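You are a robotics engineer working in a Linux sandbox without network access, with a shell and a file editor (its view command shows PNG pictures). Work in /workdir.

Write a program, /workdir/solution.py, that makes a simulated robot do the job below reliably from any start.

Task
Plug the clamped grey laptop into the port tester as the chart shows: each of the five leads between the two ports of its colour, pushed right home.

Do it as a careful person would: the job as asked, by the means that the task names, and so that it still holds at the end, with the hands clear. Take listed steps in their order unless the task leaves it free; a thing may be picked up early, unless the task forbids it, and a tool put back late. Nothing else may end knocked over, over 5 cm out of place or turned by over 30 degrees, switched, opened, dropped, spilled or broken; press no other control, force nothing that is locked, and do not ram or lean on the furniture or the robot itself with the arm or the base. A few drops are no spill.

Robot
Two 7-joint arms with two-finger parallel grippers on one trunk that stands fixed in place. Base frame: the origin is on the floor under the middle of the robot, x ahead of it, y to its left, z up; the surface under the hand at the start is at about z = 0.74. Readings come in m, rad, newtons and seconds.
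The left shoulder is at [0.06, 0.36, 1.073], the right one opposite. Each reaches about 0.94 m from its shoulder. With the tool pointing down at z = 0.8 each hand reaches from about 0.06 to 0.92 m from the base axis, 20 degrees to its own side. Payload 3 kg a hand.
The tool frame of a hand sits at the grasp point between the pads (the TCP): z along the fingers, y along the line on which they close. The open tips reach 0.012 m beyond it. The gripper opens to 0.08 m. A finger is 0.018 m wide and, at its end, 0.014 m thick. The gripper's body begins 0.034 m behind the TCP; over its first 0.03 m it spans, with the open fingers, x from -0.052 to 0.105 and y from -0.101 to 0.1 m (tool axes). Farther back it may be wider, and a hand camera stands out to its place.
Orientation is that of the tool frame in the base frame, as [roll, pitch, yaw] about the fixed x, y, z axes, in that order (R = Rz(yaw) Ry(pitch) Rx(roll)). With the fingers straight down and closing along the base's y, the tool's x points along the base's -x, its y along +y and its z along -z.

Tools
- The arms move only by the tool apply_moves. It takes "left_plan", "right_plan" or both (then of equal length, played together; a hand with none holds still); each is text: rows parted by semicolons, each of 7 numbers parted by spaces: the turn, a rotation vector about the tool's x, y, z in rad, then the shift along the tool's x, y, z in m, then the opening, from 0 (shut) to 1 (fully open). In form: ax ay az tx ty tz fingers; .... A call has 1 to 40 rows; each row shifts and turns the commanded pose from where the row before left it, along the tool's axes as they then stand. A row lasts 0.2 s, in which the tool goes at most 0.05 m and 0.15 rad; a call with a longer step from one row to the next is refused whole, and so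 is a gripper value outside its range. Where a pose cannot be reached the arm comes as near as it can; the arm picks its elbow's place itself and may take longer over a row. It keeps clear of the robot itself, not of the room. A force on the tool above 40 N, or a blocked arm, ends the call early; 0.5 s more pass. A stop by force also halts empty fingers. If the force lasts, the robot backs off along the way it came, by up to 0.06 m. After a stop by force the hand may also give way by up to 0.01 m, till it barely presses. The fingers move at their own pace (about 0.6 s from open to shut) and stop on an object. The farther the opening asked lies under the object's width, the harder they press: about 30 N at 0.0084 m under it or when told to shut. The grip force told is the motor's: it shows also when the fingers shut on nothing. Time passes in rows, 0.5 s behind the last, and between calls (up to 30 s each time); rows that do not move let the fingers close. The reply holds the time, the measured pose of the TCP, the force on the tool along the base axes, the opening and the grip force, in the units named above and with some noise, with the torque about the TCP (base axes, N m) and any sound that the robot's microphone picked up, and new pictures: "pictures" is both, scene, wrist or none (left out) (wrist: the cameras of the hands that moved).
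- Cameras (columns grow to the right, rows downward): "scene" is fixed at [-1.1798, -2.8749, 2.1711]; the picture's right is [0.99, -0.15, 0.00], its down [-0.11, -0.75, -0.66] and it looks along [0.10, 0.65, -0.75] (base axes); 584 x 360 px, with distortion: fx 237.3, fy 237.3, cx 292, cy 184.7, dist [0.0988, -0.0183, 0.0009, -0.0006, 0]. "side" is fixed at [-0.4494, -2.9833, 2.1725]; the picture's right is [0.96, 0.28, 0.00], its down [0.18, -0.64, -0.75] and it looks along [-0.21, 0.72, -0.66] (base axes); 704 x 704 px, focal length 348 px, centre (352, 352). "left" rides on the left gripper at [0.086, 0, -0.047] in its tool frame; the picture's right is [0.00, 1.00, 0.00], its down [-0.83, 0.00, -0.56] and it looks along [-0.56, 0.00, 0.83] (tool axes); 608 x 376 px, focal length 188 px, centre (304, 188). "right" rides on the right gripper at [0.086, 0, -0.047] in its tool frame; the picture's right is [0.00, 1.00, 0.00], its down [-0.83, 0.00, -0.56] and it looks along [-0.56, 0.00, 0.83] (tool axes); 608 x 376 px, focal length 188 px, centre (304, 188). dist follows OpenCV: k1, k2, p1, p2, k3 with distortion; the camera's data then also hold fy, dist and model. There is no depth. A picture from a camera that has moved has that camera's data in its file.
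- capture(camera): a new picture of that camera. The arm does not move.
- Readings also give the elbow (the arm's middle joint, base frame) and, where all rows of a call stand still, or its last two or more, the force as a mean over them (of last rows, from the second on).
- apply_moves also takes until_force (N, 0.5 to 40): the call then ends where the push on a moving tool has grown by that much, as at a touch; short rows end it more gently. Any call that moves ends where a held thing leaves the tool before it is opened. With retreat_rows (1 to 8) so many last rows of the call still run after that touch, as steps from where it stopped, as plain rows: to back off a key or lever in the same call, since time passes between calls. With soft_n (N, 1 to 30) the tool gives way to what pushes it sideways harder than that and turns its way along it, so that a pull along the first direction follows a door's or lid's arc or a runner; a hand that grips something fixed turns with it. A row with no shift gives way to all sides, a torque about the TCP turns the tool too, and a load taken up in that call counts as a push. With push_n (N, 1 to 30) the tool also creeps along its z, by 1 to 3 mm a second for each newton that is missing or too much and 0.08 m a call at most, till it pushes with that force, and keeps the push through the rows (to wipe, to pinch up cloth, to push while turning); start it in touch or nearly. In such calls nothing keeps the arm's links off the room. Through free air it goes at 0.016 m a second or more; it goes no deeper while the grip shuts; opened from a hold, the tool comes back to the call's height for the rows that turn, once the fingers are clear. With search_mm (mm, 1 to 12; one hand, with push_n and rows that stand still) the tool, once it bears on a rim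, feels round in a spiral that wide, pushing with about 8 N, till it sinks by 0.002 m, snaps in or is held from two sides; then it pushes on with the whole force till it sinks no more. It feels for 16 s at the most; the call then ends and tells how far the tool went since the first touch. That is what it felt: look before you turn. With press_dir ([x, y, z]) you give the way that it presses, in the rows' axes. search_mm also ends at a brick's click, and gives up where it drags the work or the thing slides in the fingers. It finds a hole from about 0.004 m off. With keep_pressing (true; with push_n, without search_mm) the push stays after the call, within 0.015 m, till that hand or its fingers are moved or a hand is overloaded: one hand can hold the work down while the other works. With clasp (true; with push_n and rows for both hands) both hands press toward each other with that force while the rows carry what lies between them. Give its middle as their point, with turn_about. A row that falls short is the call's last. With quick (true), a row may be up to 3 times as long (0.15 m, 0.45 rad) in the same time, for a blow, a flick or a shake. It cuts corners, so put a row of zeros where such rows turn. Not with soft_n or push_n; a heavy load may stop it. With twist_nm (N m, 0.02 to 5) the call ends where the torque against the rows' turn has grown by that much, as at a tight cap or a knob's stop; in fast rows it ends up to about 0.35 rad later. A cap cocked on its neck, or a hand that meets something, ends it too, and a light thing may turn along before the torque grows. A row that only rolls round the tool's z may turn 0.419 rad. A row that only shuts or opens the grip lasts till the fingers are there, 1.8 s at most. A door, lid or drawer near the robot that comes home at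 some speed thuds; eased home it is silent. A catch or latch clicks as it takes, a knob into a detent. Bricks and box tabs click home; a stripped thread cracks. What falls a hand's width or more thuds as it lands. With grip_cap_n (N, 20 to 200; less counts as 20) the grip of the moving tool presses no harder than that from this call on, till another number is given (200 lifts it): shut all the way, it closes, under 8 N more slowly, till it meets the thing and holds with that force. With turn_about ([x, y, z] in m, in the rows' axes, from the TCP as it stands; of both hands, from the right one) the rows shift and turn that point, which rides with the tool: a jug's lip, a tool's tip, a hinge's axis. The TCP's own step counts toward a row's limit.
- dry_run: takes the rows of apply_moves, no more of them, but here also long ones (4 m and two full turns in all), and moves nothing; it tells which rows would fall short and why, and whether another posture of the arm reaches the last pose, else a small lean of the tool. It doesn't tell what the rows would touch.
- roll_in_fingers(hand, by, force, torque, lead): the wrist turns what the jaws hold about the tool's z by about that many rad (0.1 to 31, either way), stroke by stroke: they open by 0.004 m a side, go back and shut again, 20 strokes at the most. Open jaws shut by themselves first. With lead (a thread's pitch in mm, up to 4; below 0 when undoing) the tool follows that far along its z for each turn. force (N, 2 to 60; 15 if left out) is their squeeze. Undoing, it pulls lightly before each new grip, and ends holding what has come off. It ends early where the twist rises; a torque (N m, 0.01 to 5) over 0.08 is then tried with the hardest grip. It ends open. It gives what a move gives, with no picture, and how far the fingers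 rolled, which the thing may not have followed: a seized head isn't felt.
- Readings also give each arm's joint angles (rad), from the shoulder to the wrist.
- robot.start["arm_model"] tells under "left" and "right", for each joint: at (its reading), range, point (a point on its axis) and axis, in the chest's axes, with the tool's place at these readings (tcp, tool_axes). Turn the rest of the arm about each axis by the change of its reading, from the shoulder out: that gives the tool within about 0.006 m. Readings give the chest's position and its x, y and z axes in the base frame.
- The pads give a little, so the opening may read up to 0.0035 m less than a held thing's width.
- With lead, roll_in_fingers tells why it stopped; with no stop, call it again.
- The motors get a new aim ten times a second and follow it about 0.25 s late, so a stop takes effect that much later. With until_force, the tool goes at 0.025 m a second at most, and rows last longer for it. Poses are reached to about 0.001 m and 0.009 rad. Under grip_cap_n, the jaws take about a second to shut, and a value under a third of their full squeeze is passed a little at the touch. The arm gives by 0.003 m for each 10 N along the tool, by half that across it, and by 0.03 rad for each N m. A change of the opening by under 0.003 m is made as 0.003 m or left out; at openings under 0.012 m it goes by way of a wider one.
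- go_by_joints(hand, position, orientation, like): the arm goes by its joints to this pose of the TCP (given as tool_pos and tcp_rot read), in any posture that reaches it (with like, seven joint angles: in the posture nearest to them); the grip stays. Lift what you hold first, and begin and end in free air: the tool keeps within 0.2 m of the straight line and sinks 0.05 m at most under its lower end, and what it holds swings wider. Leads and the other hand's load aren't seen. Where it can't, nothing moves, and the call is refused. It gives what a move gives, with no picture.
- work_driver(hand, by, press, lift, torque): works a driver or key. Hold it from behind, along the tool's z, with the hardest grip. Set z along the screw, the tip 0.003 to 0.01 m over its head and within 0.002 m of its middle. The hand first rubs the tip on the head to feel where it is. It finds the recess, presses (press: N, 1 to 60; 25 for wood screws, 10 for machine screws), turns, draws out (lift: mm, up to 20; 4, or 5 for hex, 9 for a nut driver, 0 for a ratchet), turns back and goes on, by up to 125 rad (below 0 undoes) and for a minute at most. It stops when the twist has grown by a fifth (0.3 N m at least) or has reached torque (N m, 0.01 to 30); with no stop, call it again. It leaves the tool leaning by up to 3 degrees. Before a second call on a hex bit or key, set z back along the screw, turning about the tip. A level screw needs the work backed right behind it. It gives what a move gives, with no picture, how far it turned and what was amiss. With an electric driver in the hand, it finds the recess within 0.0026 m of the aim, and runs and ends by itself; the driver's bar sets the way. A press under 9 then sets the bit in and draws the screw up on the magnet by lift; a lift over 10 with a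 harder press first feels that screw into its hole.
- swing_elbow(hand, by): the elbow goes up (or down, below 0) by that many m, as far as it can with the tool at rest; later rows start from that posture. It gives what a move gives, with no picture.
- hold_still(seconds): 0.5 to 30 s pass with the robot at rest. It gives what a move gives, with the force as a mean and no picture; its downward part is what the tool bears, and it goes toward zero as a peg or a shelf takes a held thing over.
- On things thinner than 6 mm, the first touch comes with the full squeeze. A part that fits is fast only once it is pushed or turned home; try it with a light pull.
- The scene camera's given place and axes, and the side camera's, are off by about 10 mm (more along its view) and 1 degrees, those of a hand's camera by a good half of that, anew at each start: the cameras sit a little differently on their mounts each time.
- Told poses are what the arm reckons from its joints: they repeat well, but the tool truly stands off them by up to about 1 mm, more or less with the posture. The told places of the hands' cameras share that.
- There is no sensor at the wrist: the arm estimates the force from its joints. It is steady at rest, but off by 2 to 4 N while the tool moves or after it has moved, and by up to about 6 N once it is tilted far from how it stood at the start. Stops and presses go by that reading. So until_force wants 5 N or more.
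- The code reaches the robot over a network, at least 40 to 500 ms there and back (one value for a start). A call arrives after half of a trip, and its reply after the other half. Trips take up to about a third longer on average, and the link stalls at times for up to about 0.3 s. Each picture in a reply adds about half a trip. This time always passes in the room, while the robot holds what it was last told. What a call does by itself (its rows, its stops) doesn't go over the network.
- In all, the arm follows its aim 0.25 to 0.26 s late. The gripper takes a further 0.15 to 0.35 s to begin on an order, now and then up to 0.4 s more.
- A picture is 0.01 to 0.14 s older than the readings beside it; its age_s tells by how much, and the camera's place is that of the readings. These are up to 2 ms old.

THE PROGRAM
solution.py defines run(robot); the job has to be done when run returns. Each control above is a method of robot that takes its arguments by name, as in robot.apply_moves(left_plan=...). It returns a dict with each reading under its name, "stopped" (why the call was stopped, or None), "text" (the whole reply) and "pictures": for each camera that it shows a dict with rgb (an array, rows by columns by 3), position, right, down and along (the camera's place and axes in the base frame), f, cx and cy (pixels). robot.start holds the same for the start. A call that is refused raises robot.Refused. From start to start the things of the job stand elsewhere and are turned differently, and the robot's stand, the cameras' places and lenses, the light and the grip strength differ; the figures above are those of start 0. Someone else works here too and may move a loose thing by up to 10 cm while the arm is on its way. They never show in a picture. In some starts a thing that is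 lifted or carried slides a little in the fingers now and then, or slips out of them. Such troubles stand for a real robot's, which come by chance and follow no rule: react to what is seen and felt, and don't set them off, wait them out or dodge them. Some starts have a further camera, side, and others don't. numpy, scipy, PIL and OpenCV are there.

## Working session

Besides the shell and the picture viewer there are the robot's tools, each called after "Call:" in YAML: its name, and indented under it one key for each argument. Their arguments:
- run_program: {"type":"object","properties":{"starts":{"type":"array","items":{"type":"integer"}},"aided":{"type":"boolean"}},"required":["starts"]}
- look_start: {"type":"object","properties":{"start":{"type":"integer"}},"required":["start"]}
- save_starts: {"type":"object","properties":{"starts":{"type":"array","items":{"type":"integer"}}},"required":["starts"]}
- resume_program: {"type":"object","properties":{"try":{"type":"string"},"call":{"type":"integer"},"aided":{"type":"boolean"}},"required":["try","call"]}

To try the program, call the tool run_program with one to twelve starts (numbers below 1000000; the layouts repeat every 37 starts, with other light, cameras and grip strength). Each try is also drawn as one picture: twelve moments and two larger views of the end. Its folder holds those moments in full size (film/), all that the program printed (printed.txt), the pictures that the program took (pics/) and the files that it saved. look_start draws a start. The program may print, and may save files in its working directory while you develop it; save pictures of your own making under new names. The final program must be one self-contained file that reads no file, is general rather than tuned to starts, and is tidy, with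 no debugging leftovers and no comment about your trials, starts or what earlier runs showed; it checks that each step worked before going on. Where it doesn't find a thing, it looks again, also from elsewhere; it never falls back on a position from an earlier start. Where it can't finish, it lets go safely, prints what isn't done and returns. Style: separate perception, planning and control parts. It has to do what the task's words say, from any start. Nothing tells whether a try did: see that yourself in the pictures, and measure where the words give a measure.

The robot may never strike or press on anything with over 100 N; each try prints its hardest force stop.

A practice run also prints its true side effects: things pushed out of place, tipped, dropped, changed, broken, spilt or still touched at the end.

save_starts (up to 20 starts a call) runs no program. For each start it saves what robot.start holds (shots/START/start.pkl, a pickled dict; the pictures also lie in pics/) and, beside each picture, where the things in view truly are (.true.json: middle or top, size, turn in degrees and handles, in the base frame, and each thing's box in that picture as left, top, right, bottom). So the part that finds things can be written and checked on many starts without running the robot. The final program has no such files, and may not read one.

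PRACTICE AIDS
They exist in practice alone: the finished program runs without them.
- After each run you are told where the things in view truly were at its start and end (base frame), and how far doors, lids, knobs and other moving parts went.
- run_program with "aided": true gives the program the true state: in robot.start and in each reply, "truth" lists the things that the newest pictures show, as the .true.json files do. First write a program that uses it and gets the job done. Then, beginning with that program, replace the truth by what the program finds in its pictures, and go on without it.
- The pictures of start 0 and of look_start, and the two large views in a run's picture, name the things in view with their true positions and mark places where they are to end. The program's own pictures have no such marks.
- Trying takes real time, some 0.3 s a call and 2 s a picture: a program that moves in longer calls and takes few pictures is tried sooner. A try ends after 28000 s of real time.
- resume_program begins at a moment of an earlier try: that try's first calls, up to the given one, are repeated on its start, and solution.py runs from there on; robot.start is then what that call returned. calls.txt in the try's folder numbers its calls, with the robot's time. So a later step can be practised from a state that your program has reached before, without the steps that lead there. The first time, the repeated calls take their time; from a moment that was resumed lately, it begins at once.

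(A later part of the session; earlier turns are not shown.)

```bash
cd /workdir; cat dev/src/10_head.py dev/src/20_view.py
```

```text
"""Plug the laptop into the port tester: five leads, each between the two ports of its colour.

The two rows of ports are found with the hand cameras, which are calibrated on them. Then, plug by
plug, the table is surveyed, a grasp is planned, and the plug is picked up and pushed home until it
snaps. Plugs that can't be taken as they lie are first moved to a better place.
"""
import itertools
from collections import Counter
from dataclasses import dataclass, field, replace

import cv2
import numpy as np
from scipy.optimize import least_squares, linear_sum_assignment, minimize
from scipy.spatial.transform import Rotation

# ----------------------------------------------------------------------------------------------
# Dimensions of the things and of the hand (m)
# ----------------------------------------------------------------------------------------------


@dataclass(frozen=True)
class Kind:
    """One sort of plug. Lengths run along its axis from the middle of the whole plug."""
    width: float
    height: float
    rear: float
    front: float
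    tip: float
    hole: tuple
    round_nose: bool

    @property
    def on_side(self):
        return replace(self, width=self.height, height=self.width, hole=self.hole[::-1])

    def lies_flat(self, held_width):
        """Whether a plug that is so wide in the fingers is rolled the right way for its port."""
        return self.round_nose or -(self.width - self.height) / 2 < held_width - self.width < 0.0013

    @property
    def grip_place(self):
        """Where along it to hold the plug, so that the fingers stay off the face when it is home."""
        return min(-0.0005, self.front - FINGER_WIDTH / 2 - 0.0045)


KINDS = {
    'yellow': Kind(0.012, 0.011, -0.013, 0.014, 0.023, (0.0065, 0.0065), True),
    'blue': Kind(0.015, 0.014, -0.0135, 0.0115, 0.023, (0.0125, 0.009), False),
    'red': Kind(0.021, 0.011, -0.013, 0.014, 0.0225, (0.015, 0.0055), False),
    'white': Kind(0.017, 0.010, -0.0125, 0.0145, 0.0225, (0.013, 0.0055), False),
    'green': Kind(0.010, 0.010, -0.015, 0.010, 0.0235, (0.0045, 0.0045), True),
}
COLOURS = tuple(KINDS)
SLEEVE_LENGTH = 0.010
CORD_RADIUS = 0.0021
CORD_LENGTH = 0.44

NOMINAL_TABLE_Z = 0.74
PORT_HEIGHT = 0.051
PORT_PITCH = 0.042
PLATE_SIZE = (0.031, 0.020)
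DEVICE_HALF_WIDTH = 0.108
DEVICE_DEPTH = 0.12
DEVICE_TOP = 0.028
TABLE_DEPTH = 0.31
TABLE_MARGIN = 0.30
CORD_STEP = 0.005
PHANTOM_QUALITY = 0.45
PLUG_QUALITY = 0.66
CERTAIN_QUALITY = 0.88

SIDES = ('left', 'right')
OTHER = {'left': 'right', 'right': 'left'}
SHOULDERS = {'left': np.array([0.06, 0.36, 1.073]), 'right': np.array([0.06, -0.36, 1.073])}
FULL_OPENING = 0.08
FINGER_TIP = 0.012
FINGER_WIDTH = 0.018
FINGER_THICKNESS = 0.0145
GRIP_GIVE = 0.0008
UP = np.array([0.0, 0.0, 1.0])
FINGERS_DOWN = np.diag([-1.0, 1.0, -1.0])


def heading_vector(yaw):
    return np.array([np.cos(yaw), np.sin(yaw), 0.0])


def wrap(angle):
    return (angle + np.pi) % (2 * np.pi) - np.pi


def frame(yaw, pitch=0.0, roll=0.0):
    """Axes of a thing that points along yaw, nose up by pitch."""
    return Rotation.from_euler('ZYX', [yaw, -pitch, roll]).as_matrix()


def box_corners(low, high):
    return np.array(list(itertools.product(*zip(low, high))))


@dataclass(frozen=True)
class Pose:
    """A hand with its fingers down and its camera looking along yaw.

    The tips are swung ahead by tilt, and then to the left by roll.
    """
    position: np.ndarray
    yaw: float = 0.0
    tilt: float = 0.0
    roll: float = 0.0

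    @staticmethod
    def from_axes(position, axes):
        yaw, roll, dip = Rotation.from_matrix(axes @ FINGERS_DOWN).as_euler('ZXY')
        return Pose(position, yaw, -dip, roll)

    @property
    def angles(self):
        return np.array([self.yaw, self.tilt, self.roll])

    @property
    def axes(self):
        return frame(self.yaw, 0.0, self.roll) @ frame(0.0, self.tilt) @ FINGERS_DOWN

    def shifted(self, offset):
        return replace(self, position=self.position + offset)

    def at_height(self, z):
        return self.shifted(UP * (z - self.position[2]))


# ----------------------------------------------------------------------------------------------
# Perception
# ----------------------------------------------------------------------------------------------

TABLE_TINT = np.float32([0.513, 0.427, 0.333])
CONTRAST = {'yellow': np.float32([1, 1, -1]), 'blue': np.float32([-1, 0, 2]), 'red': np.float32([2, -1, 0]),
            'white': np.float32([1, 1, 1]), 'green': np.float32([-1, 2, 0])}


class Camera:
    """What is learnt about a hand camera: its offset on the mount, and how it renders the table."""

    def __init__(self):
        self.mount = np.zeros(6)
        self.table_rgb = np.array([100.0, 82.0, 60.0], np.float32)


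class View:
    """One picture and the geometry that goes with it."""

    def __init__(self, picture, camera, fingers=()):
        self.rgb = np.asarray(picture['rgb'])
        self.camera = camera
        self.fingers = list(fingers)
        self.told_origin = np.asarray(picture['position'], float)
        self.told_axes = np.stack([picture[name] for name in ('right', 'down', 'along')], 1)
        self.focal = picture['f']
        self.centre = np.array([picture['cx'], picture['cy']]) - 0.5
        self.cover_maps = None

    def pose(self, mount=None):
        mount = self.camera.mount if mount is None else mount
        return (self.told_origin + self.told_axes @ mount[:3],
                self.told_axes @ Rotation.from_rotvec(mount[3:]).as_matrix())

    def project(self, points, mount=None):
        origin, axes = self.pose(mount)
        local = (points - origin) @ axes
        return local[..., :2] / np.maximum(local[..., 2:], 1e-4) * self.focal + self.centre

    def shows(self, points, border=0):
        pixels = self.project(points)
        limit = np.array(self.rgb.shape[1::-1]) - 1 - border
        return np.all((pixels >= border) & (pixels <= limit), axis=-1)

    def sample(self, image, points):
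        """Values of an image of this view at a two-dimensional array of points in space."""
        pixels = np.clip(self.project(points), -9, 9999).astype(np.float32)
        return cv2.remap(image, pixels[..., 0], pixels[..., 1], cv2.INTER_LINEAR)

    def pixel_size(self, points):
        """The length that one pixel spans at these points."""
        return np.linalg.norm(points - self.pose()[0], axis=-1) / self.focal

    def unobstructed(self, solids=()):
        """1 at the pixels that show neither the fingers nor one of the solids (sets of corners)."""
        mask = np.ones(self.rgb.shape[:2], np.float32)
        for corners in [*self.fingers, *solids]:
            outline = cv2.convexHull(np.clip(self.project(corners), -9999, 9999).astype(np.int32))
            cv2.fillConvexPoly(mask, outline, 0)
        return cv2.erode(mask, np.ones((3, 3)))

    def balanced(self):
        """The picture scaled so that white plastic in full light reads 1 in each channel."""
        image = cv2.GaussianBlur(self.rgb.astype(np.float32), (0, 0), 0.6) / self.camera.table_rgb
        level = image.mean(-1)
        like_table = (np.ptp(image, axis=-1) < 0.1 * level) & (level > 0.5) & (level < 1.5)
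        exposure = np.median(level[like_table]) if like_table.mean() > 0.03 else 1.0
        return image * TABLE_TINT / exposure

    def cover(self, colour):
        """For each pixel, how much of it is covered by that colour (0 to 1)."""
        if self.cover_maps is None:
            self.cover_maps = colour_cover(self.balanced())
        return self.cover_maps[colour]


def ramp(value, low, high):
    return np.clip((value - low) / (high - low), 0, 1).astype(np.float32)


def colour_cover(image):
    red, green, blue = np.moveaxis(image, -1, 0)

    def excess(more, less):
        return (more - less) / (more + less + 0.05)

    return {
        'yellow': ramp(excess(green, blue), 0.15, 0.5) * ramp(excess(red, green), -0.08, 0.0),
        'blue': ramp(excess(blue, red), -0.05, 0.38) * ramp(excess(blue, green), 0.0, 0.1)
        * ramp(blue - red, 0.02, 0.08),
        'red': ramp(excess(red, green), 0.12, 0.42),
        'white': ramp(image.min(-1), 0.40, 0.78),
        'green': ramp(excess(green, red), -0.04, 0.28) * ramp(excess(green, blue), 0.10, 0.17),
    }


def level_grid(xs, ys, z):
    x, y = np.meshgrid(xs, ys, indexing='ij')
    return np.stack([x, y, np.full_like(x, z)], -1)


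def measure_table_colour(view):
    """Median colour of the bare table ahead of the robot."""
    points = level_grid(np.arange(0.44, 0.56, 0.005), np.arange(-0.2, 0.3, 0.005), NOMINAL_TABLE_Z)
    return np.median(view.sample(view.rgb, points)[view.shows(points)], axis=0).astype(np.float32)


@dataclass
class Device:
    """A box with a row of five ports in its face. The colours run from right to left."""
    centre: np.ndarray
    yaw: float
    colours: tuple
    seated: set = field(default_factory=set)

    @property
    def axes(self):
        return frame(self.yaw)

    def offset(self, colour):
        return PORT_PITCH * (self.colours.index(colour) - 2)

    def port(self, colour):
        return self.centre + self.axes[:, 1] * self.offset(colour)

    def face_points(self, middle, half_width, half_height, step):
        across, up = np.meshgrid(np.arange(-half_width, half_width + step / 2, step),
                                 np.arange(-half_height, half_height + step / 2, step))
        return middle + across[..., None] * self.axes[:, 1] + up[..., None] * UP

    def boxes(self, overhang=0.0):
        """The body, and each seated plug with so much of its cord, as (low, high) in the device's axes."""
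        boxes = [((0, -DEVICE_HALF_WIDTH, -PORT_HEIGHT), (DEVICE_DEPTH, DEVICE_HALF_WIDTH, DEVICE_TOP))]
        for colour in self.seated:
            kind, middle = KINDS[colour], self.offset(colour)
            boxes.append(((kind.rear - kind.front - SLEEVE_LENGTH - overhang, middle - kind.width / 2, -kind.height / 2),
                          (0, middle + kind.width / 2, kind.height / 2)))
        return boxes

    def solids(self):
        return [self.centre + box_corners(*box) @ self.axes.T for box in self.boxes()]


def find_port_rows(view):
    """Rough places of the rows of five differently coloured plates in a distant view."""
    step = 0.003
    pitch, wing = round(PORT_PITCH / step), round(0.011 / step)
    points = level_grid(np.arange(0.48, 0.88, step), np.arange(-0.55, 0.6, step),
                        NOMINAL_TABLE_Z + PORT_HEIGHT)
    slots = []
    for colour in COLOURS:
        cover = view.sample(view.cover(colour), points)

        def beside(cells):
            return np.roll(cover, cells, 1), np.roll(cover, -cells, 1)

        plate = np.minimum(*beside(wing - 1)) - np.maximum(*beside(pitch))
        slots.append([np.roll(plate, (2 - slot) * pitch, 1) for slot in range(5)])
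    slots = np.array(slots)
    score = cv2.GaussianBlur((slots.max(0).mean(0) + slots.max(1).mean(0)) / 2, (0, 0), 1.0)
    rows = []
    for _ in range(2):
        i, j = np.unravel_index(score.argmax(), score.shape)
        if score[i, j] < 0.25:
            break
        order = linear_sum_assignment(-slots[:, :, i, j].T)[1]
        rows.append(Device(points[i, j].copy(), 0.0, tuple(COLOURS[k] for k in order)))
        score[:, max(0, j - 5 * pitch):j + 5 * pitch] = 0
    return sorted(rows, key=lambda row: -row.centre[1])


def plate_template(colour, half_width, half_height, step):
    across, up = np.meshgrid(np.arange(-half_width, half_width + step / 2, step),
                             np.arange(-half_height, half_height + step / 2, step))
    kind = KINDS[colour]
    radial = np.hypot if kind.round_nose else np.maximum
    hole = radial(abs(across) / kind.hole[0], abs(up) / kind.hole[1]) < 0.5
    plate = (abs(across) < PLATE_SIZE[0] / 2) & (abs(up) < PLATE_SIZE[1] / 2)
    return cv2.GaussianBlur((plate & ~hole).astype(np.float32), (0, 0), 0.0007 / step)


def best_shift(view, device, colours, leeway, fine):
    """How far these ports together are seen off their places on the face, and how well they match."""
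    step, half = (0.0002, (0.013, 0.008)) if fine else (0.0005, (0.020, 0.013))
    total = 0
    for colour in colours:
        image = view.rgb.astype(np.float32) @ CONTRAST[colour] if fine else view.cover(colour)
        points = device.face_points(device.port(colour), half[0] + leeway, half[1] + leeway, step)
        total = total + cv2.matchTemplate(view.sample(image, points), plate_template(colour, *half, step),
                                          cv2.TM_CCOEFF_NORMED)
    _, quality, _, (column, row) = cv2.minMaxLoc(total / len(colours))
    return (column * step - leeway) * device.axes[:, 1] + (row * step - leeway) * UP, quality


def sight_ports(view, device, leeway):
    """The pixels at which the middles of the ports are seen, as pairs (colour, pixel)."""
    colours = [colour for colour in device.colours if view.shows(device.port(colour), 12)]
    fine = leeway < 0.005
    groups = [[colour] for colour in colours] if fine else [colours] * (len(colours) > 2)
    sightings = []
    for group in groups:
        shift, quality = best_shift(view, device, group, leeway, fine)
        if quality > (0.8 if fine else 0.4):
            sightings += [(colour, view.project(device.port(colour) + shift)) for colour in group]
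    return sightings


def find_depth(view, device):
    """The device, moved toward or away from the robot until its row of ports has the size that it shows."""
    trials = [replace(device, centre=device.centre + (depth, 0, 0)) for depth in np.arange(-0.05, 0.051, 0.01)]
    return max(trials, key=lambda trial: best_shift(view, trial, trial.colours, 0.03, False)[1])


def shows_plug_in(view, device, colour):
    """Whether a view from above shows a plug's body before this port."""
    top = device.port(colour) + UP * KINDS[colour].height / 2
    points = top + level_grid(np.arange(-0.022, -0.011, 0.002), (-0.002, 0.0, 0.002), 0.0) @ device.axes.T
    note('port', colour, float(view.sample(view.cover(colour), points).mean()))
    return view.sample(view.cover(colour), points).mean() > 0.4


def calibrate(camera, device, views, leeways):
    """Fit the camera's mount and the device's place to the ports in the views.

    Returns the number of sightings that agree with the result.
    """
    agreeing = 0
    for leeway in leeways:
        sightings = [(view, *sighting) for view in views for sighting in sight_ports(view, device, leeway)]
        if len(sightings) < 3:
            return 0

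        def misfit(values):
            trial = Device(values[6:9], values[9], device.colours)
            errors = [view.project(trial.port(colour), values[:6]) - pixel
                      for view, colour, pixel in sightings]
            priors = [values[:3] / 0.006, values[3:6] / 0.012,
                      [(values[8] - NOMINAL_TABLE_Z - PORT_HEIGHT) / 0.002, values[9] / 0.1]]
            return np.concatenate(errors + [0.3 * np.concatenate(priors)])

        fit = least_squares(misfit, np.r_[camera.mount, device.centre, device.yaw],
                            loss='soft_l1', f_scale=0.5, x_scale=0.01)
        camera.mount, device.centre, device.yaw = fit.x[:6], fit.x[6:9], fit.x[9]
        errors = np.linalg.norm(fit.fun[:2 * len(sightings)].reshape(-1, 2), axis=1)
        agreeing = int((errors < 0.8).sum())
    return agreeing
```

```bash
cd /workdir; cat dev/src/30_table.py
```

```text
@dataclass(eq=False)
class Plug:
    """A plug as it is seen, with the points of its cord from the sleeve on.

    It is taken to lie on the table. For each metre that it lies higher, it is truly farther by sight.
    """
    colour: str
    shape: Kind
    position: np.ndarray
    heading: float
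    quality: float
    cord: np.ndarray = None
    sight: np.ndarray = None
    hidden: bool = False


def plug_silhouette(colour, kind, slant, along, across, blur):
    """How a plug covers the level plane through its axis, for rays that rise along slant."""
    half, sleeve_end = kind.width / 2, kind.rear - SLEEVE_LENGTH
    nose = ([(kind.front, kind.hole[0] / 2), (kind.tip, kind.hole[0] / 2)], kind.hole[1] / 2,
            0.4 if colour == 'white' else 0.0)
    parts = [([(sleeve_end - 0.02, CORD_RADIUS), (sleeve_end, CORD_RADIUS)], 0.001, 1.0),
             ([(sleeve_end, 0.0025), (kind.rear, 0.0035)], 0.0015, 1.0),
             ([(kind.rear, 0.6 * half), (kind.rear + 0.005, half), (kind.front, half)], 0.42 * kind.height, 1.0)]
    parts.insert(len(parts) if slant[0] > 0 else 0, nose)
    zoom = 3
    step = (along[1] - along[0]) / zoom
    canvas = np.zeros((len(along) * zoom, len(across) * zoom), np.float32)
    for outline, half_height, value in parts:
        corners = np.array([np.array([x, side * y]) + level * slant for x, y in outline
                            for side in (-1, 1) for level in (-half_height, half_height)])
        cells = (corners - (along[0], across[0])) / step + (zoom - 1) / 2
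        cv2.fillConvexPoly(canvas, cv2.convexHull(np.int32(np.round(cells[:, ::-1]))), value)
    canvas = cv2.resize(canvas, (len(across), len(along)), interpolation=cv2.INTER_AREA)
    return cv2.GaussianBlur(canvas, (0, 0), blur / (step * zoom))


class Survey:
    """What a set of views shows of the leads."""

    STEP = 0.001

    def __init__(self, views, devices):
        self.views = views
        solids = [solid for device in devices for solid in device.solids()]
        self.clear = [view.unobstructed(solids) for view in views]
        self.evidence = {colour: [self.colour_evidence(view, clear, colour)
                                  for view, clear in zip(views, self.clear)] for colour in COLOURS}
        self.face = np.mean([device.centre[0] for device in devices])
        self.level = np.mean([device.centre[2] for device in devices]) - PORT_HEIGHT
        sides = [device.centre[1] for device in devices]
        self.corner = np.array([self.face - TABLE_DEPTH, min(sides) - TABLE_MARGIN])
        self.grid = level_grid(np.arange(self.corner[0], self.face + 0.06, self.STEP),
                               np.arange(self.corner[1], max(sides) + TABLE_MARGIN, self.STEP),
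                               self.level + 0.004)
        weights = [self.weight(index, self.grid) for index in range(len(views))]
        self.seen = sum(weights) > 0
        self.maps = {colour: sum(weight * view.sample(view.cover(colour), self.grid)
                                 for view, weight in zip(views, weights)) / (sum(weights) + 1e-9)
                     for colour in COLOURS}
        seams = np.median(cv2.dilate(self.maps['white'], np.ones((1, 11))), axis=0) > 0.15
        self.maps['white'][:, seams] = 0

    @staticmethod
    def colour_evidence(view, clear, colour):
        """The cover by a colour, with a middling value where something else may hide it."""
        others = np.max([view.cover(other) for other in COLOURS if other != colour], axis=0)
        return clear * np.maximum(view.cover(colour), 0.3 * others)

    def weight(self, index, points):
        """How well one of the views shows each of a two-dimensional array of points."""
        view = self.views[index]
        return np.float32(view.sample(self.clear[index], points) * (0.001 / view.pixel_size(points)) ** 6)

    def cells(self, points):
        """Row and column of the maps under each point."""
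        cells = np.round((points[..., :2] - self.corner) / self.STEP).astype(int)
        return tuple(np.moveaxis(np.clip(cells, 0, np.array(self.seen.shape) - 1), -1, 0))

    def covers(self, point):
        return bool(np.all((self.corner < point[:2]) & (point[:2] < self.grid[-1, -1, :2])))

    def match_plug(self, guess, turns, leeway):
        """The plug that fits the views best, within leeway of a guess and turned by one of the turns."""
        colour, kind, position, step = guess.colour, guess.shape, guess.position, self.STEP
        reach = round(leeway / step)
        along = np.arange(kind.rear - SLEEVE_LENGTH - 0.008, kind.tip + 0.008, step)
        half = round((kind.width / 2 + 0.009) / step)
        across = np.arange(-half, half + 1) * step
        patch = level_grid(along[0] + np.arange(-reach, len(along) + reach) * step,
                           np.arange(-half - reach, half + reach + 1) * step, 0.0)
        around = position + level_grid(*[np.linspace(-0.018, 0.018, 7)] * 2, 0.0)
        weights = np.array([self.weight(index, around) for index in range(len(self.views))])
        weights = weights.mean((1, 2)) * (weights > 0).mean((1, 2)) ** 8
        best = replace(guess, quality=-np.inf)
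        if not weights.any():
            return best
        weights = np.where(weights > 0.1 * weights.max(), weights, 0)
        weights /= weights.sum()
        rays = np.array([view.pose()[0] - position for view in self.views])
        rays /= rays[:, 2:]
        for heading in guess.heading + np.radians(turns):
            axes, misfit = frame(heading), 0
            for view, image, weight, ray in zip(self.views, self.evidence[colour], weights, rays @ axes):
                if weight:
                    template = plug_silhouette(colour, kind, ray[:2], along, across,
                                               0.8 * view.pixel_size(position))
                    errors = cv2.matchTemplate(view.sample(image, position + patch @ axes.T),
                                               template, cv2.TM_SQDIFF)
                    misfit = misfit + weight * errors / np.sum(template ** 2)
            row, column = np.unravel_index(misfit.argmin(), misfit.shape)
            if 1 - misfit[row, column] > best.quality:
                shift = axes @ (np.array([row - reach, column - reach, 0]) * step)
                best = replace(guess, position=position + shift, heading=wrap(heading), sight=weights @ rays,
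                               quality=1 - float(misfit[row, column]))
        return best

    def fit_plug(self, guess, turns, leeway):
        return self.match_plug(self.match_plug(guess, turns, leeway), range(-9, 10, 3), 0.003)

    def fit_plug_at(self, colour, place):
        """The best fit near a place, lying flat or else on its side."""
        kind, fits = KINDS[colour], []
        for shape in (kind, kind.on_side) if kind.width > 1.5 * kind.height else (kind,):
            guess = Plug(colour, shape, np.r_[place[:2], self.level + shape.height / 2], 0.0, 0.0)
            fits.append(self.fit_plug(guess, range(0, 360, 15), 0.009))
            if fits[-1].quality > CERTAIN_QUALITY:
                break
        return max(fits, key=lambda plug: plug.quality)

    def find_plugs(self, colour, count, phantoms):
        """Up to so many plugs of a colour that lie on the table, each with its cord."""
        thickness = cv2.GaussianBlur(self.maps[colour], (0, 0), 0.004 / self.STEP)
        plugs = []
        for _ in range(count + 6):
            _, peak, _, (column, row) = cv2.minMaxLoc(thickness)
            if peak < 0.3 or sum(plug.quality > CERTAIN_QUALITY for plug in plugs) == count:
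                break
            cv2.circle(thickness, (column, row), round(0.016 / self.STEP), 0, -1)
            found = self.fit_plug_at(colour, self.grid[row, column])
            found.quality -= 0.1 * sum(overlap(found, phantom) for phantom in phantoms if phantom.colour == colour)
            if found.quality > max([PLUG_QUALITY] + [plug.quality for plug in plugs if overlap(found, plug)]):
                plugs = [plug for plug in plugs if not overlap(found, plug)] + [found]
        plugs = sorted(plugs, key=lambda plug: -plug.quality)[:count]
        for plug in plugs:
            sleeve = plug.position + heading_vector(plug.heading) * (plug.shape.rear - SLEEVE_LENGTH)
            plug.cord = self.trace_cord(colour, sleeve, plug.heading + np.pi)
        return plugs

    def trace_cord(self, colour, start, direction, length=0.26):
        """Follow a cord from a point for as long as it can be seen."""
        ridge = cv2.GaussianBlur(self.maps[colour], (0, 0), 1.5)
        points = [start]
        turns = np.radians(np.arange(-40, 41, 4))
        ahead = np.arange(0.003, 0.015, 0.001)
        while len(points) * CORD_STEP < length:
            rays = np.array([heading_vector(direction + turn) for turn in turns])
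            scores = ridge[self.cells(points[-1] + rays[:, None] * ahead[:, None])].mean(1) - 0.15 * turns ** 2
            if scores.max() < 0.2 or not self.covers(points[-1]):
                break
            direction += turns[scores.argmax()]
            points.append(points[-1] + heading_vector(direction) * CORD_STEP)
        return np.array(points)

    def find_hidden_plugs(self, colour):
        """Guesses at plugs that can't be seen: one at each place where a cord goes out of sight."""
        ridge = cv2.GaussianBlur(self.maps[colour], (0, 0), 1.5)
        directions = np.radians(np.arange(0, 180, 10))
        lines = np.array([np.outer(np.arange(-0.01, 0.0101, 0.002), heading_vector(way)) for way in directions])
        plugs = []
        for _ in range(6):
            _, peak, _, (column, row) = cv2.minMaxLoc(ridge)
            if peak < 0.4:
                break
            seed = self.grid[row, column]
            direction = directions[ridge[self.cells(seed + lines)].mean(1).argmax()]
            forth, back = (self.trace_cord(colour, seed, direction + turn, CORD_LENGTH) for turn in (0, np.pi))
            piece = np.r_[back[::-1], forth]
            self.erase(ridge, piece, 0.025)
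            for cord in (piece, piece[::-1]) if len(piece) > 9 else ():
                heading = np.arctan2(*(cord[0] - cord[3])[1::-1])
                position = cord[0] + heading_vector(heading) * (SLEEVE_LENGTH - KINDS[colour].rear)
                plugs.append(Plug(colour, KINDS[colour], position, heading, 0.0, cord, hidden=True))
        return plugs

    def lies_across(self, upper, lower):
        """Whether one lead hides a bit of another, whose cord goes on at both sides of it."""
        cover, below = self.maps[upper], self.maps[lower]
        near = (cv2.blur(below, (15, 15)) > 0.08) & (cover > below + 0.3)
        rays = np.array([np.outer(np.arange(0.006, 0.0141, 0.002), heading_vector(way))
                         for way in np.radians(np.arange(0, 180, 10))])
        sides = [below[self.cells(self.grid[near][:, None, None] + sign * rays)].mean(-1) for sign in (1, -1)]
        return bool(np.any(np.minimum(*sides) * (cover - below)[near][:, None] > 0.5))

    def crossings(self, cover, start, ends):
        """About how many of the cords in a map lie across the straight ways from one point to others."""
        ways = self.cells(np.linspace(start, ends, 120))
        lengths = np.linalg.norm((ends - start)[:, :2], axis=1)
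        return cv2.GaussianBlur(cover, (0, 0), 2)[ways].mean(0) * lengths / (2 * CORD_RADIUS)

    def erase(self, image, line, width):
        cv2.polylines(image, [np.int32(np.c_[self.cells(np.array(line))[::-1]])], False, 0, round(width / self.STEP))

    def clutter(self, plug):
        """A map of all leads, without the given plug and the traced part of its cord."""
        kind = plug.shape
        maps = {colour: cover.copy() for colour, cover in self.maps.items()}
        rear, front, tip = plug.position + np.outer([kind.rear + 0.004, kind.front, kind.tip],
                                                    heading_vector(plug.heading))
        self.erase(maps[plug.colour], [rear, front], kind.width + 0.012)
        self.erase(maps[plug.colour], [rear, *plug.cord], 0.011)
        self.erase(maps['white'], [front, tip], kind.hole[0] + 0.008)
        return np.max(list(maps.values()), axis=0)


def overlap(plug, other):
    """Whether two sightings are of the same plug."""
    along, across, _ = abs((plug.position - other.position) @ frame(other.heading))
    return along < 0.022 and across < 0.7 * max(plug.shape.width, other.shape.width)


def triangulate(far, near):
    """Where a plug is that was seen from afar and from near by, and how far the sightings disagree."""
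    parallax, apart = far.sight - near.sight, near.position - far.position
    rise = np.clip(parallax @ apart / (parallax @ parallax + 0.05), 0.0, 0.02)
    rise = rise if rise > 0.003 else 0.0
    return near.position + rise * near.sight, np.linalg.norm(apart - rise * parallax)
```

```bash
cd /workdir; cat dev/src/40_plan.py
```

```text
# ----------------------------------------------------------------------------------------------
# Planning
# ----------------------------------------------------------------------------------------------

SAG = 0.0012
TWIST_RANGES = {'left': (-150, 108), 'right': (-108, 195)}
LOOP_COST = 2.5
HOOK_COST = 2.0
DRAG_COST = 2.0
BURYING_COST = 2.0
LEAVING_COST = 9.0
FAIR_COST = 5.5


def outline(xs, ys, z):
    """Points along the sides of a rectangle in the tool's axes."""
    along_x, along_y = (np.linspace(low, high, int((high - low) / 0.012) + 2) for low, high in (xs, ys))
    return np.array([(x, y, z) for x in along_x for y in ys] + [(x, y, z) for x in xs for y in along_y])


HAND_POINTS = np.concatenate([
    outline((-0.022, 0.022), (-0.103, 0.103), -0.034),
    box_corners((-0.030, -0.103, -0.075), (0.030, 0.103, -0.075))[::2],
    box_corners((-0.052, -0.016, -0.085), (-0.030, 0.016, -0.040)),
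    outline((0.060, 0.115), (-0.025, 0.025), -0.043)])


def finger_corners(opening):
    """The corners of the two fingers in the tool's axes."""
    corners = np.array([(side * FINGER_WIDTH / 2, opening / 2 + out, z) for side in (-1, 1) for out, z in
                        ((0, FINGER_TIP), (FINGER_THICKNESS, FINGER_TIP), (0, -0.034), (0.028, -0.034))])
    return corners, corners * (1, -1, 1)


def hand_points(openings):
    """Points on the outside of the hand, one set for each opening."""
    shut = np.concatenate([HAND_POINTS, *finger_corners(0.0)])
    spread = np.concatenate([HAND_POINTS, *finger_corners(1.0)]) - shut
    return shut + openings[:, None, None] * spread


def clearance(points, devices):
    """For sets of points of a hand that comes down from above, the least room to a fixed thing."""
    room = np.min([points[..., 1] - min(device.centre[1] for device in devices),
                   max(device.centre[1] for device in devices) - points[..., 1]], axis=0) + TABLE_MARGIN
    for device in devices:
        x, y, z = np.moveaxis((points - device.centre) @ device.axes, -1, 0)
        room = np.minimum(room, DEVICE_DEPTH - 0.01 - x)
        for low, high in device.boxes(overhang=0.015):
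            room = np.minimum(room, np.max([low[0] - x, low[1] - y, y - high[1], z - high[2]], axis=0))
    return room.min(-1)


def reach_cost(side, positions, yaw, tilt):
    """0 where an arm takes these poses with ease, rising to infinity at the end of its range."""
    wrist = positions - 0.21 * Pose(np.zeros(3), yaw, tilt).axes[:, 2] - SHOULDERS[side]
    distance = np.hypot(wrist[..., 0], wrist[..., 1])
    stretch = np.hypot(distance - 0.088, wrist[..., 2])
    twist = yaw - np.arctan2(wrist[..., 1], wrist[..., 0])
    least, most = np.radians(TWIST_RANGES[side])
    possible = (stretch < 0.695) & (distance > 0.2) & (least < twist) & (twist < most) & (abs(yaw) < 3.0)
    return np.where(possible, np.maximum(stretch - 0.65, 0) * 20, np.inf)


@dataclass
class Grasp:
    """Where a hand comes down on a plug or its cord, and how far it is open then."""
    side: str
    pose: Pose
    opening: float
    width: float
    to_plug: np.ndarray
    backwards: bool
    cost: float


def holding_pose(grasp, position, yaw):
    """The hand's pose at this yaw that brings what it holds to a place."""
    return Pose(position - frame(yaw) @ grasp.to_plug, yaw, grasp.pose.tilt)


def squared_grasp(grasp, colour):
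    """The same hand's hold on a plug that is taken anew in the air, straight and well into the pads."""
    depth = 0.004
    ahead = depth * np.tan(grasp.pose.tilt) - KINDS[colour].grip_place
    return replace(grasp, to_plug=np.array([ahead, 0.0, -depth]), width=KINDS[colour].width)


def port_pose(grasp, device, colour, gap):
    """The hand's pose with the plug's nose this far before its port."""
    middle = device.port(colour) + device.axes @ (-gap - KINDS[colour].tip, 0.0, SAG)
    return holding_pose(grasp, middle, device.yaw)


def serving_side(device, colour):
    """The arm that is nearer to a port."""
    return min(SIDES, key=lambda side: np.linalg.norm(device.port(colour) - SHOULDERS[side]))


def anchor_of(colour, device):
    """Where the cord leaves a seated plug."""
    return device.port(colour) - device.axes[:, 0] * 0.037


def depth_in_bow(points, colour, devices):
    """How far points lie inside the V that a lead forms once both plugs are seated (below 0 outside)."""
    left, right = (anchor_of(colour, device) for device in devices)
    spread = np.arcsin(min(1.0, np.linalg.norm(left - right) / CORD_LENGTH))
    x, y, _ = np.moveaxis(points - (left + right) / 2, -1, 0)
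    x = x + np.cos(spread) * CORD_LENGTH / 2
    return np.minimum(x, x * np.sin(spread) - abs(y) * np.cos(spread))


def destinations(plugs, devices):
    """For each loose plug of one lead, the devices that it may go to, and what each choice costs.

    It is best to pair them so that the lead won't cross itself and its other plug isn't dragged along.
    """
    colour = plugs[0].colour
    free = [device for device in devices if colour not in device.seated]
    if len(free) == 1:
        return {plug: [(free[0], 0.0)] for plug in plugs}
    if len(plugs) == 1 or plugs[0].hidden:
        return {plug: [(device, abs(device.centre[1] - plug.position[1])) for device in free] for plug in plugs}
    left = np.cross(UP, sum(heading_vector(plug.heading) for plug in plugs) + (0.3, 0, 0))
    plugs = sorted(plugs, key=lambda plug: -plug.position @ left)

    def cost(rank, place):
        distance = np.linalg.norm(plugs[1 - rank].position - anchor_of(colour, free[place]))
        return LOOP_COST * (rank != place) + 6 * max(0.0, distance - 0.3)

    return {plugs[rank]: [(free[place], cost(rank, place)) for place in range(2)] for rank in range(2)}


@dataclass
class Step:
    """Take a plug and 'insert' it, 'park' it elsewhere, or 'drag' it there by its cord."""
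    action: str
    plug: Plug
    device: Device
    grasp: Grasp
    parking: Pose
    cost: float


class Handling:
    """The ways to take one plug, and to lay it down where it is easier to take.

    A plug that is carried across a lead which lies on its cord hooks that lead and drags it along.
    """

    def __init__(self, plug, targets, upper_leads, survey, devices):
        self.plug, self.survey, self.devices = plug, survey, devices
        self.clutter = survey.clutter(plug)
        self.anchors = [anchor_of(plug.colour, device) for device in devices if plug.colour in device.seated]
        self.unfit = 25 * cv2.GaussianBlur(cv2.blur(self.clutter + ~survey.seen, (60, 55)), (0, 0), 5)
        self.unfit += 99.0 * ~self.on_table(survey.grid)
        for colour in set.intersection(*(device.seated for device in devices)):
            self.unfit += ramp(depth_in_bow(survey.grid, colour, devices), -0.04, -0.01)
        spots = survey.grid[::10, ::10].reshape(-1, 3)
        self.spots = spots[self.on_table(spots)]
        uppers = sum((weight * survey.maps[colour] for colour, weight in upper_leads.items()), 0 * self.clutter)
        ports = np.array([anchor_of(plug.colour, device) for device, _ in targets])
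        hooks = np.minimum(survey.crossings(uppers, plug.position, ports), 1.0)
        self.targets = [(device, cost + HOOK_COST * hook) for (device, cost), hook in zip(targets, hooks)]
        self.ways = survey.crossings(0.7 * self.clutter + 2 * HOOK_COST * uppers, plug.position, self.spots)

    def on_table(self, points):
        x, y, _ = np.moveaxis(points - np.mean([device.centre for device in self.devices], axis=0), -1, 0)
        return (0.03 - TABLE_DEPTH < x) & (x < -0.04) & (abs(y) < TABLE_MARGIN + 0.03)

    def overreach(self, positions, pose):
        """How far hands at these positions, turned like the pose, come too near the faces and their plugs."""
        ahead = (HAND_POINTS @ pose.axes.T)[:, 0].max()
        limit = np.full(len(positions), self.survey.face - 0.01)
        for device in self.devices:
            for colour in device.seated:
                limit[abs(positions[:, 1] - device.port(colour)[1]) < 0.125] = self.survey.face - 0.055
        return np.maximum(positions[:, 0] + ahead - limit, 0.0)

    def grasps_at(self, point, heading, width, slips):
        """The best ways, for each hand, direction and tilt, to pinch a thing that lies along heading.

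        The fingers may come down askew or off-centre: they turn and centre the thing as they shut,
        unless it is so wide that they catch it by its corners.
        """
        on_cord = width <= 2 * CORD_RADIUS
        most_skew = np.radians(60 if on_cord else np.interp(width, (0.015, 0.021), (45, 22)))
        slip, aside, play = (values.ravel() for values in
                             np.meshgrid(slips, np.arange(-0.030, 0.031, 0.006), (0.003, 0.0055)))
        patch = level_grid(np.linspace(-0.01, 0.01, 11), np.linspace(-0.058, 0.058, 59), 0.0).reshape(-1, 3)
        best = {}
        for skew, backwards, tilt in itertools.product(np.linspace(-most_skew, most_skew, 11),
                                                       (False, True), (0.0, 0.15, 0.3)):
            yaw = wrap(heading + skew + np.pi * backwards)
            level_axes, axes = frame(yaw), Pose(point, yaw, tilt).axes
            opening = FINGER_WIDTH * np.tan(abs(skew)) + width / np.cos(skew) + 2 * (abs(aside) + play)
            rise = self.survey.level + FINGER_TIP * np.cos(tilt) + FINGER_WIDTH / 2 * np.sin(tilt) - point[2]
            middles = point + np.outer(slip, heading_vector(heading)) + np.outer(aside, level_axes[:, 1])
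            positions = middles + level_axes @ (-rise * np.tan(tilt), 0, rise)
            room = clearance(positions[:, None] + hand_points(opening) @ axes.T, self.devices)
            swept = abs(patch[:, 1]) < opening[:, None] / 2 + FINGER_THICKNESS + 0.002
            litter = (self.clutter[self.survey.cells(middles[:, None] + patch @ level_axes.T)] * swept).sum(1) / 8
            cost = (litter * (1 + on_cord) + (skew / 0.75) ** 2 + abs(aside) * 20 + abs(slip - slips[0]) * 150
                    + tilt + np.maximum(0.012 - room, 0) * 70 + (play.max() - play) * 100)
            cost[(room < 0.003) | (opening > FULL_OPENING)] = np.inf
            for side in SIDES:
                total = cost + reach_cost(side, positions, yaw, tilt)
                i, key = total.argmin(), (side, backwards, tilt)
                if total[i] < (best[key].cost if key in best else np.inf):
                    to_plug = np.array([rise * np.tan(tilt) + (slip[i] if backwards else -slip[i]), 0, -rise])
                    best[key] = Grasp(side, Pose(positions[i], yaw, tilt), opening[i], width, to_plug,
                                      backwards, float(total[i]))
        return list(best.values())

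    def parking_pose(self, device, grasp, lag):
        """Where to lay the plug down, held lag behind its middle, and what that costs.

        A cord that is pushed, or turned far, arches up and stands its plug on end.
        """
        plug, cells, held = self.plug, self.survey.cells, self.spots
        way = held - grasp.pose.position
        base = 5 * np.linalg.norm(way, axis=1) + 0.5 * abs(held[:, 1] - device.centre[1]) + self.ways
        base += self.unfit[cells(held)] / 2 if lag else 6 * np.maximum(-way @ heading_vector(plug.heading), 0)
        for anchor in self.anchors:
            base[np.linalg.norm(held - anchor, axis=1) > CORD_LENGTH - lag - 0.06] = np.inf
        trail = np.arctan2(*(plug.position - held).T[1::-1])
        best = None, np.inf
        for turn in np.radians(np.arange(-200, 201, 20)):
            pose = holding_pose(grasp, np.zeros(3), grasp.pose.yaw + turn)
            heading = wrap(pose.yaw + np.pi * grasp.backwards)
            spots = held + heading_vector(heading) * lag
            cost = (base + self.unfit[cells(spots)] * (0.5 if lag else 1.0) + abs(turn) + 0.4 * heading ** 2
                    + 15 * lag * abs(wrap(heading - trail)) + 100 * self.overreach(spots, Pose(None, heading))
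                    + reach_cost(grasp.side, held + pose.position, pose.yaw, pose.tilt)
                    + 2 * reach_cost(serving_side(device, plug.colour), spots, heading, 0.0))
            cost[self.overreach(held + pose.position, pose) > 0] = np.inf
            cost[np.linalg.norm(spots - plug.position, axis=1) + 0.03 * abs(turn) < 0.04] = np.inf
            if cost.min() < best[1]:
                best = pose.shifted(held[cost.argmin()]).at_height(grasp.pose.position[2]), float(cost.min())
        return best

    def steps_by_body(self):
        """The steps that begin with a grasp on the plug itself."""
        plug = self.plug
        slips = plug.shape.grip_place + np.array([0.0, -0.003, 0.002])
        for grasp in self.grasps_at(plug.position, plug.heading, plug.shape.width, slips):
            for device, choice in self.targets:
                parking, cost = self.parking_pose(device, grasp, 0.0)
                yield Step('park', plug, device, grasp, parking, choice + grasp.cost + 1.2 + 0.3 * cost)
                if not grasp.backwards:
                    pose = port_pose(grasp, device, plug.colour, -0.015)
                    cost = float(reach_cost(grasp.side, pose.position, pose.yaw, pose.tilt))
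                    yield Step('insert', plug, device, grasp, parking, choice + grasp.cost + cost)

    def steps_by_cord(self, index):
        """The steps that begin with a grasp on one point of the plug's cord."""
        plug = self.plug
        device, choice = min(self.targets, key=lambda target: target[1])
        lag = SLEEVE_LENGTH - plug.shape.rear + index * CORD_STEP
        run = plug.cord[index - 2] - plug.cord[index + 2]
        point = np.r_[plug.cord[index, :2], self.survey.level + CORD_RADIUS]
        hanging = sum(max(0.0, 0.14 - np.linalg.norm(point - anchor)) for anchor in self.anchors)
        for grasp in self.grasps_at(point, np.arctan2(run[1], run[0]), 2 * CORD_RADIUS, (0.0,)):
            parking, cost = self.parking_pose(device, grasp, lag)
            yield Step('drag', plug, device, grasp, parking,
                       choice + grasp.cost + DRAG_COST + 8 * lag + 40 * hanging + 0.3 * cost)


class Planner:
    """Chooses the next step, so that the leads are seated in an order that spoils the fewest others."""

    def __init__(self, survey, leads, unseen, devices, history):
        self.survey, self.leads, self.unseen, self.devices, self.history = survey, leads, unseen, devices, history
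        self.uppers = {lower: {upper: 1.0 if upper in leads else 0.3 for upper in COLOURS
                               if upper != lower and survey.lies_across(upper, lower)} for lower in leads}

    def doubt(self, step):
        """What speaks against a step because its plug is hard to make out or its like has been tried before."""
        cost = max(0.0, 0.9 - step.plug.quality) * 3
        for earlier, failed in self.history:
            if (earlier.plug.colour, earlier.action) == (step.plug.colour, step.action):
                cost += 0.25
                if np.linalg.norm(earlier.grasp.pose.position - step.grasp.pose.position) < 0.025:
                    alike = abs(wrap(earlier.grasp.pose.yaw - step.grasp.pose.yaw)) < 0.3
                    cost += (1.0 if failed else 0.5) * (1 + alike)
        return cost

    def best_step(self, plugs):
        """The cheapest step with one of these plugs of a lead, in a list that is empty if there is none."""
        def cheapest(steps):
            steps = [replace(step, cost=step.cost + self.doubt(step)) for step in steps if np.isfinite(step.cost)]
            return sorted(best + steps, key=lambda step: step.cost)[:1]

        best = []
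        if not plugs:
            return best
        options = [Handling(plug, targets, self.uppers[plug.colour], self.survey, self.devices)
                   for plug, targets in destinations(plugs, self.devices).items()]
        for handling in options:
            if not handling.plug.hidden:
                best = cheapest(handling.steps_by_body())
        for index, handling in itertools.product(range(3, 40, 3), options):
            floor = DRAG_COST + 8 * index * CORD_STEP + 0.8
            if index < len(handling.plug.cord) - 3 and not (best and best[0].cost < floor):
                best = cheapest(handling.steps_by_cord(index))
        return best

    def harm(self, first, later):
        """What it costs to seat one lead before another: it comes to lie on its plugs, or pulls at it."""
        buried = 1.5 * self.unseen[later]
        for plug in self.leads[later]:
            depth = depth_in_bow(plug.position, first, self.devices)
            buried += (np.interp(depth, (-0.045, -0.015, 0.015, 0.045), (0, 1, 1, 0.7))
                       * np.interp(self.survey.face - plug.position[0], (0.01, 0.05, 0.15), (4.0, 2.2, 1.0)))
        return BURYING_COST * buried + HOOK_COST * (later in self.uppers[first])

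    def regrets(self):
        """For each lead, how much more harm is done in all if it is next. One that is begun comes first."""
        harms = {pair: self.harm(*pair) for pair in itertools.permutations(self.leads, 2)}
        totals = {order: sum(harms[pair] for pair in itertools.combinations(order, 2))
                  for order in itertools.permutations(self.leads)}
        regrets = {colour: min(total for order, total in totals.items() if order[0] == colour) - min(totals.values())
                   for colour in self.leads}
        begun = [colour for colour in self.leads if any(colour in device.seated for device in self.devices)]
        return {colour: 0.0 if colour in begun else regret + LEAVING_COST * bool(begun)
                for colour, regret in regrets.items()}

    def choose(self, guessing):
        """The next step, or None. With guessing, cords are also taken whose plugs can't be seen."""
        steps = []
        for colour, regret in sorted(self.regrets().items(), key=lambda item: item[1]):
            if any(step.cost < regret for step in steps):
                break
            own = self.best_step(self.leads[colour])
            if guessing and not (own and own[0].cost < FAIR_COST):
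                own += self.best_step(self.survey.find_hidden_plugs(colour))
            steps += [replace(step, cost=step.cost + regret) for step in own]
        return min(steps, key=lambda step: step.cost, default=None)
```

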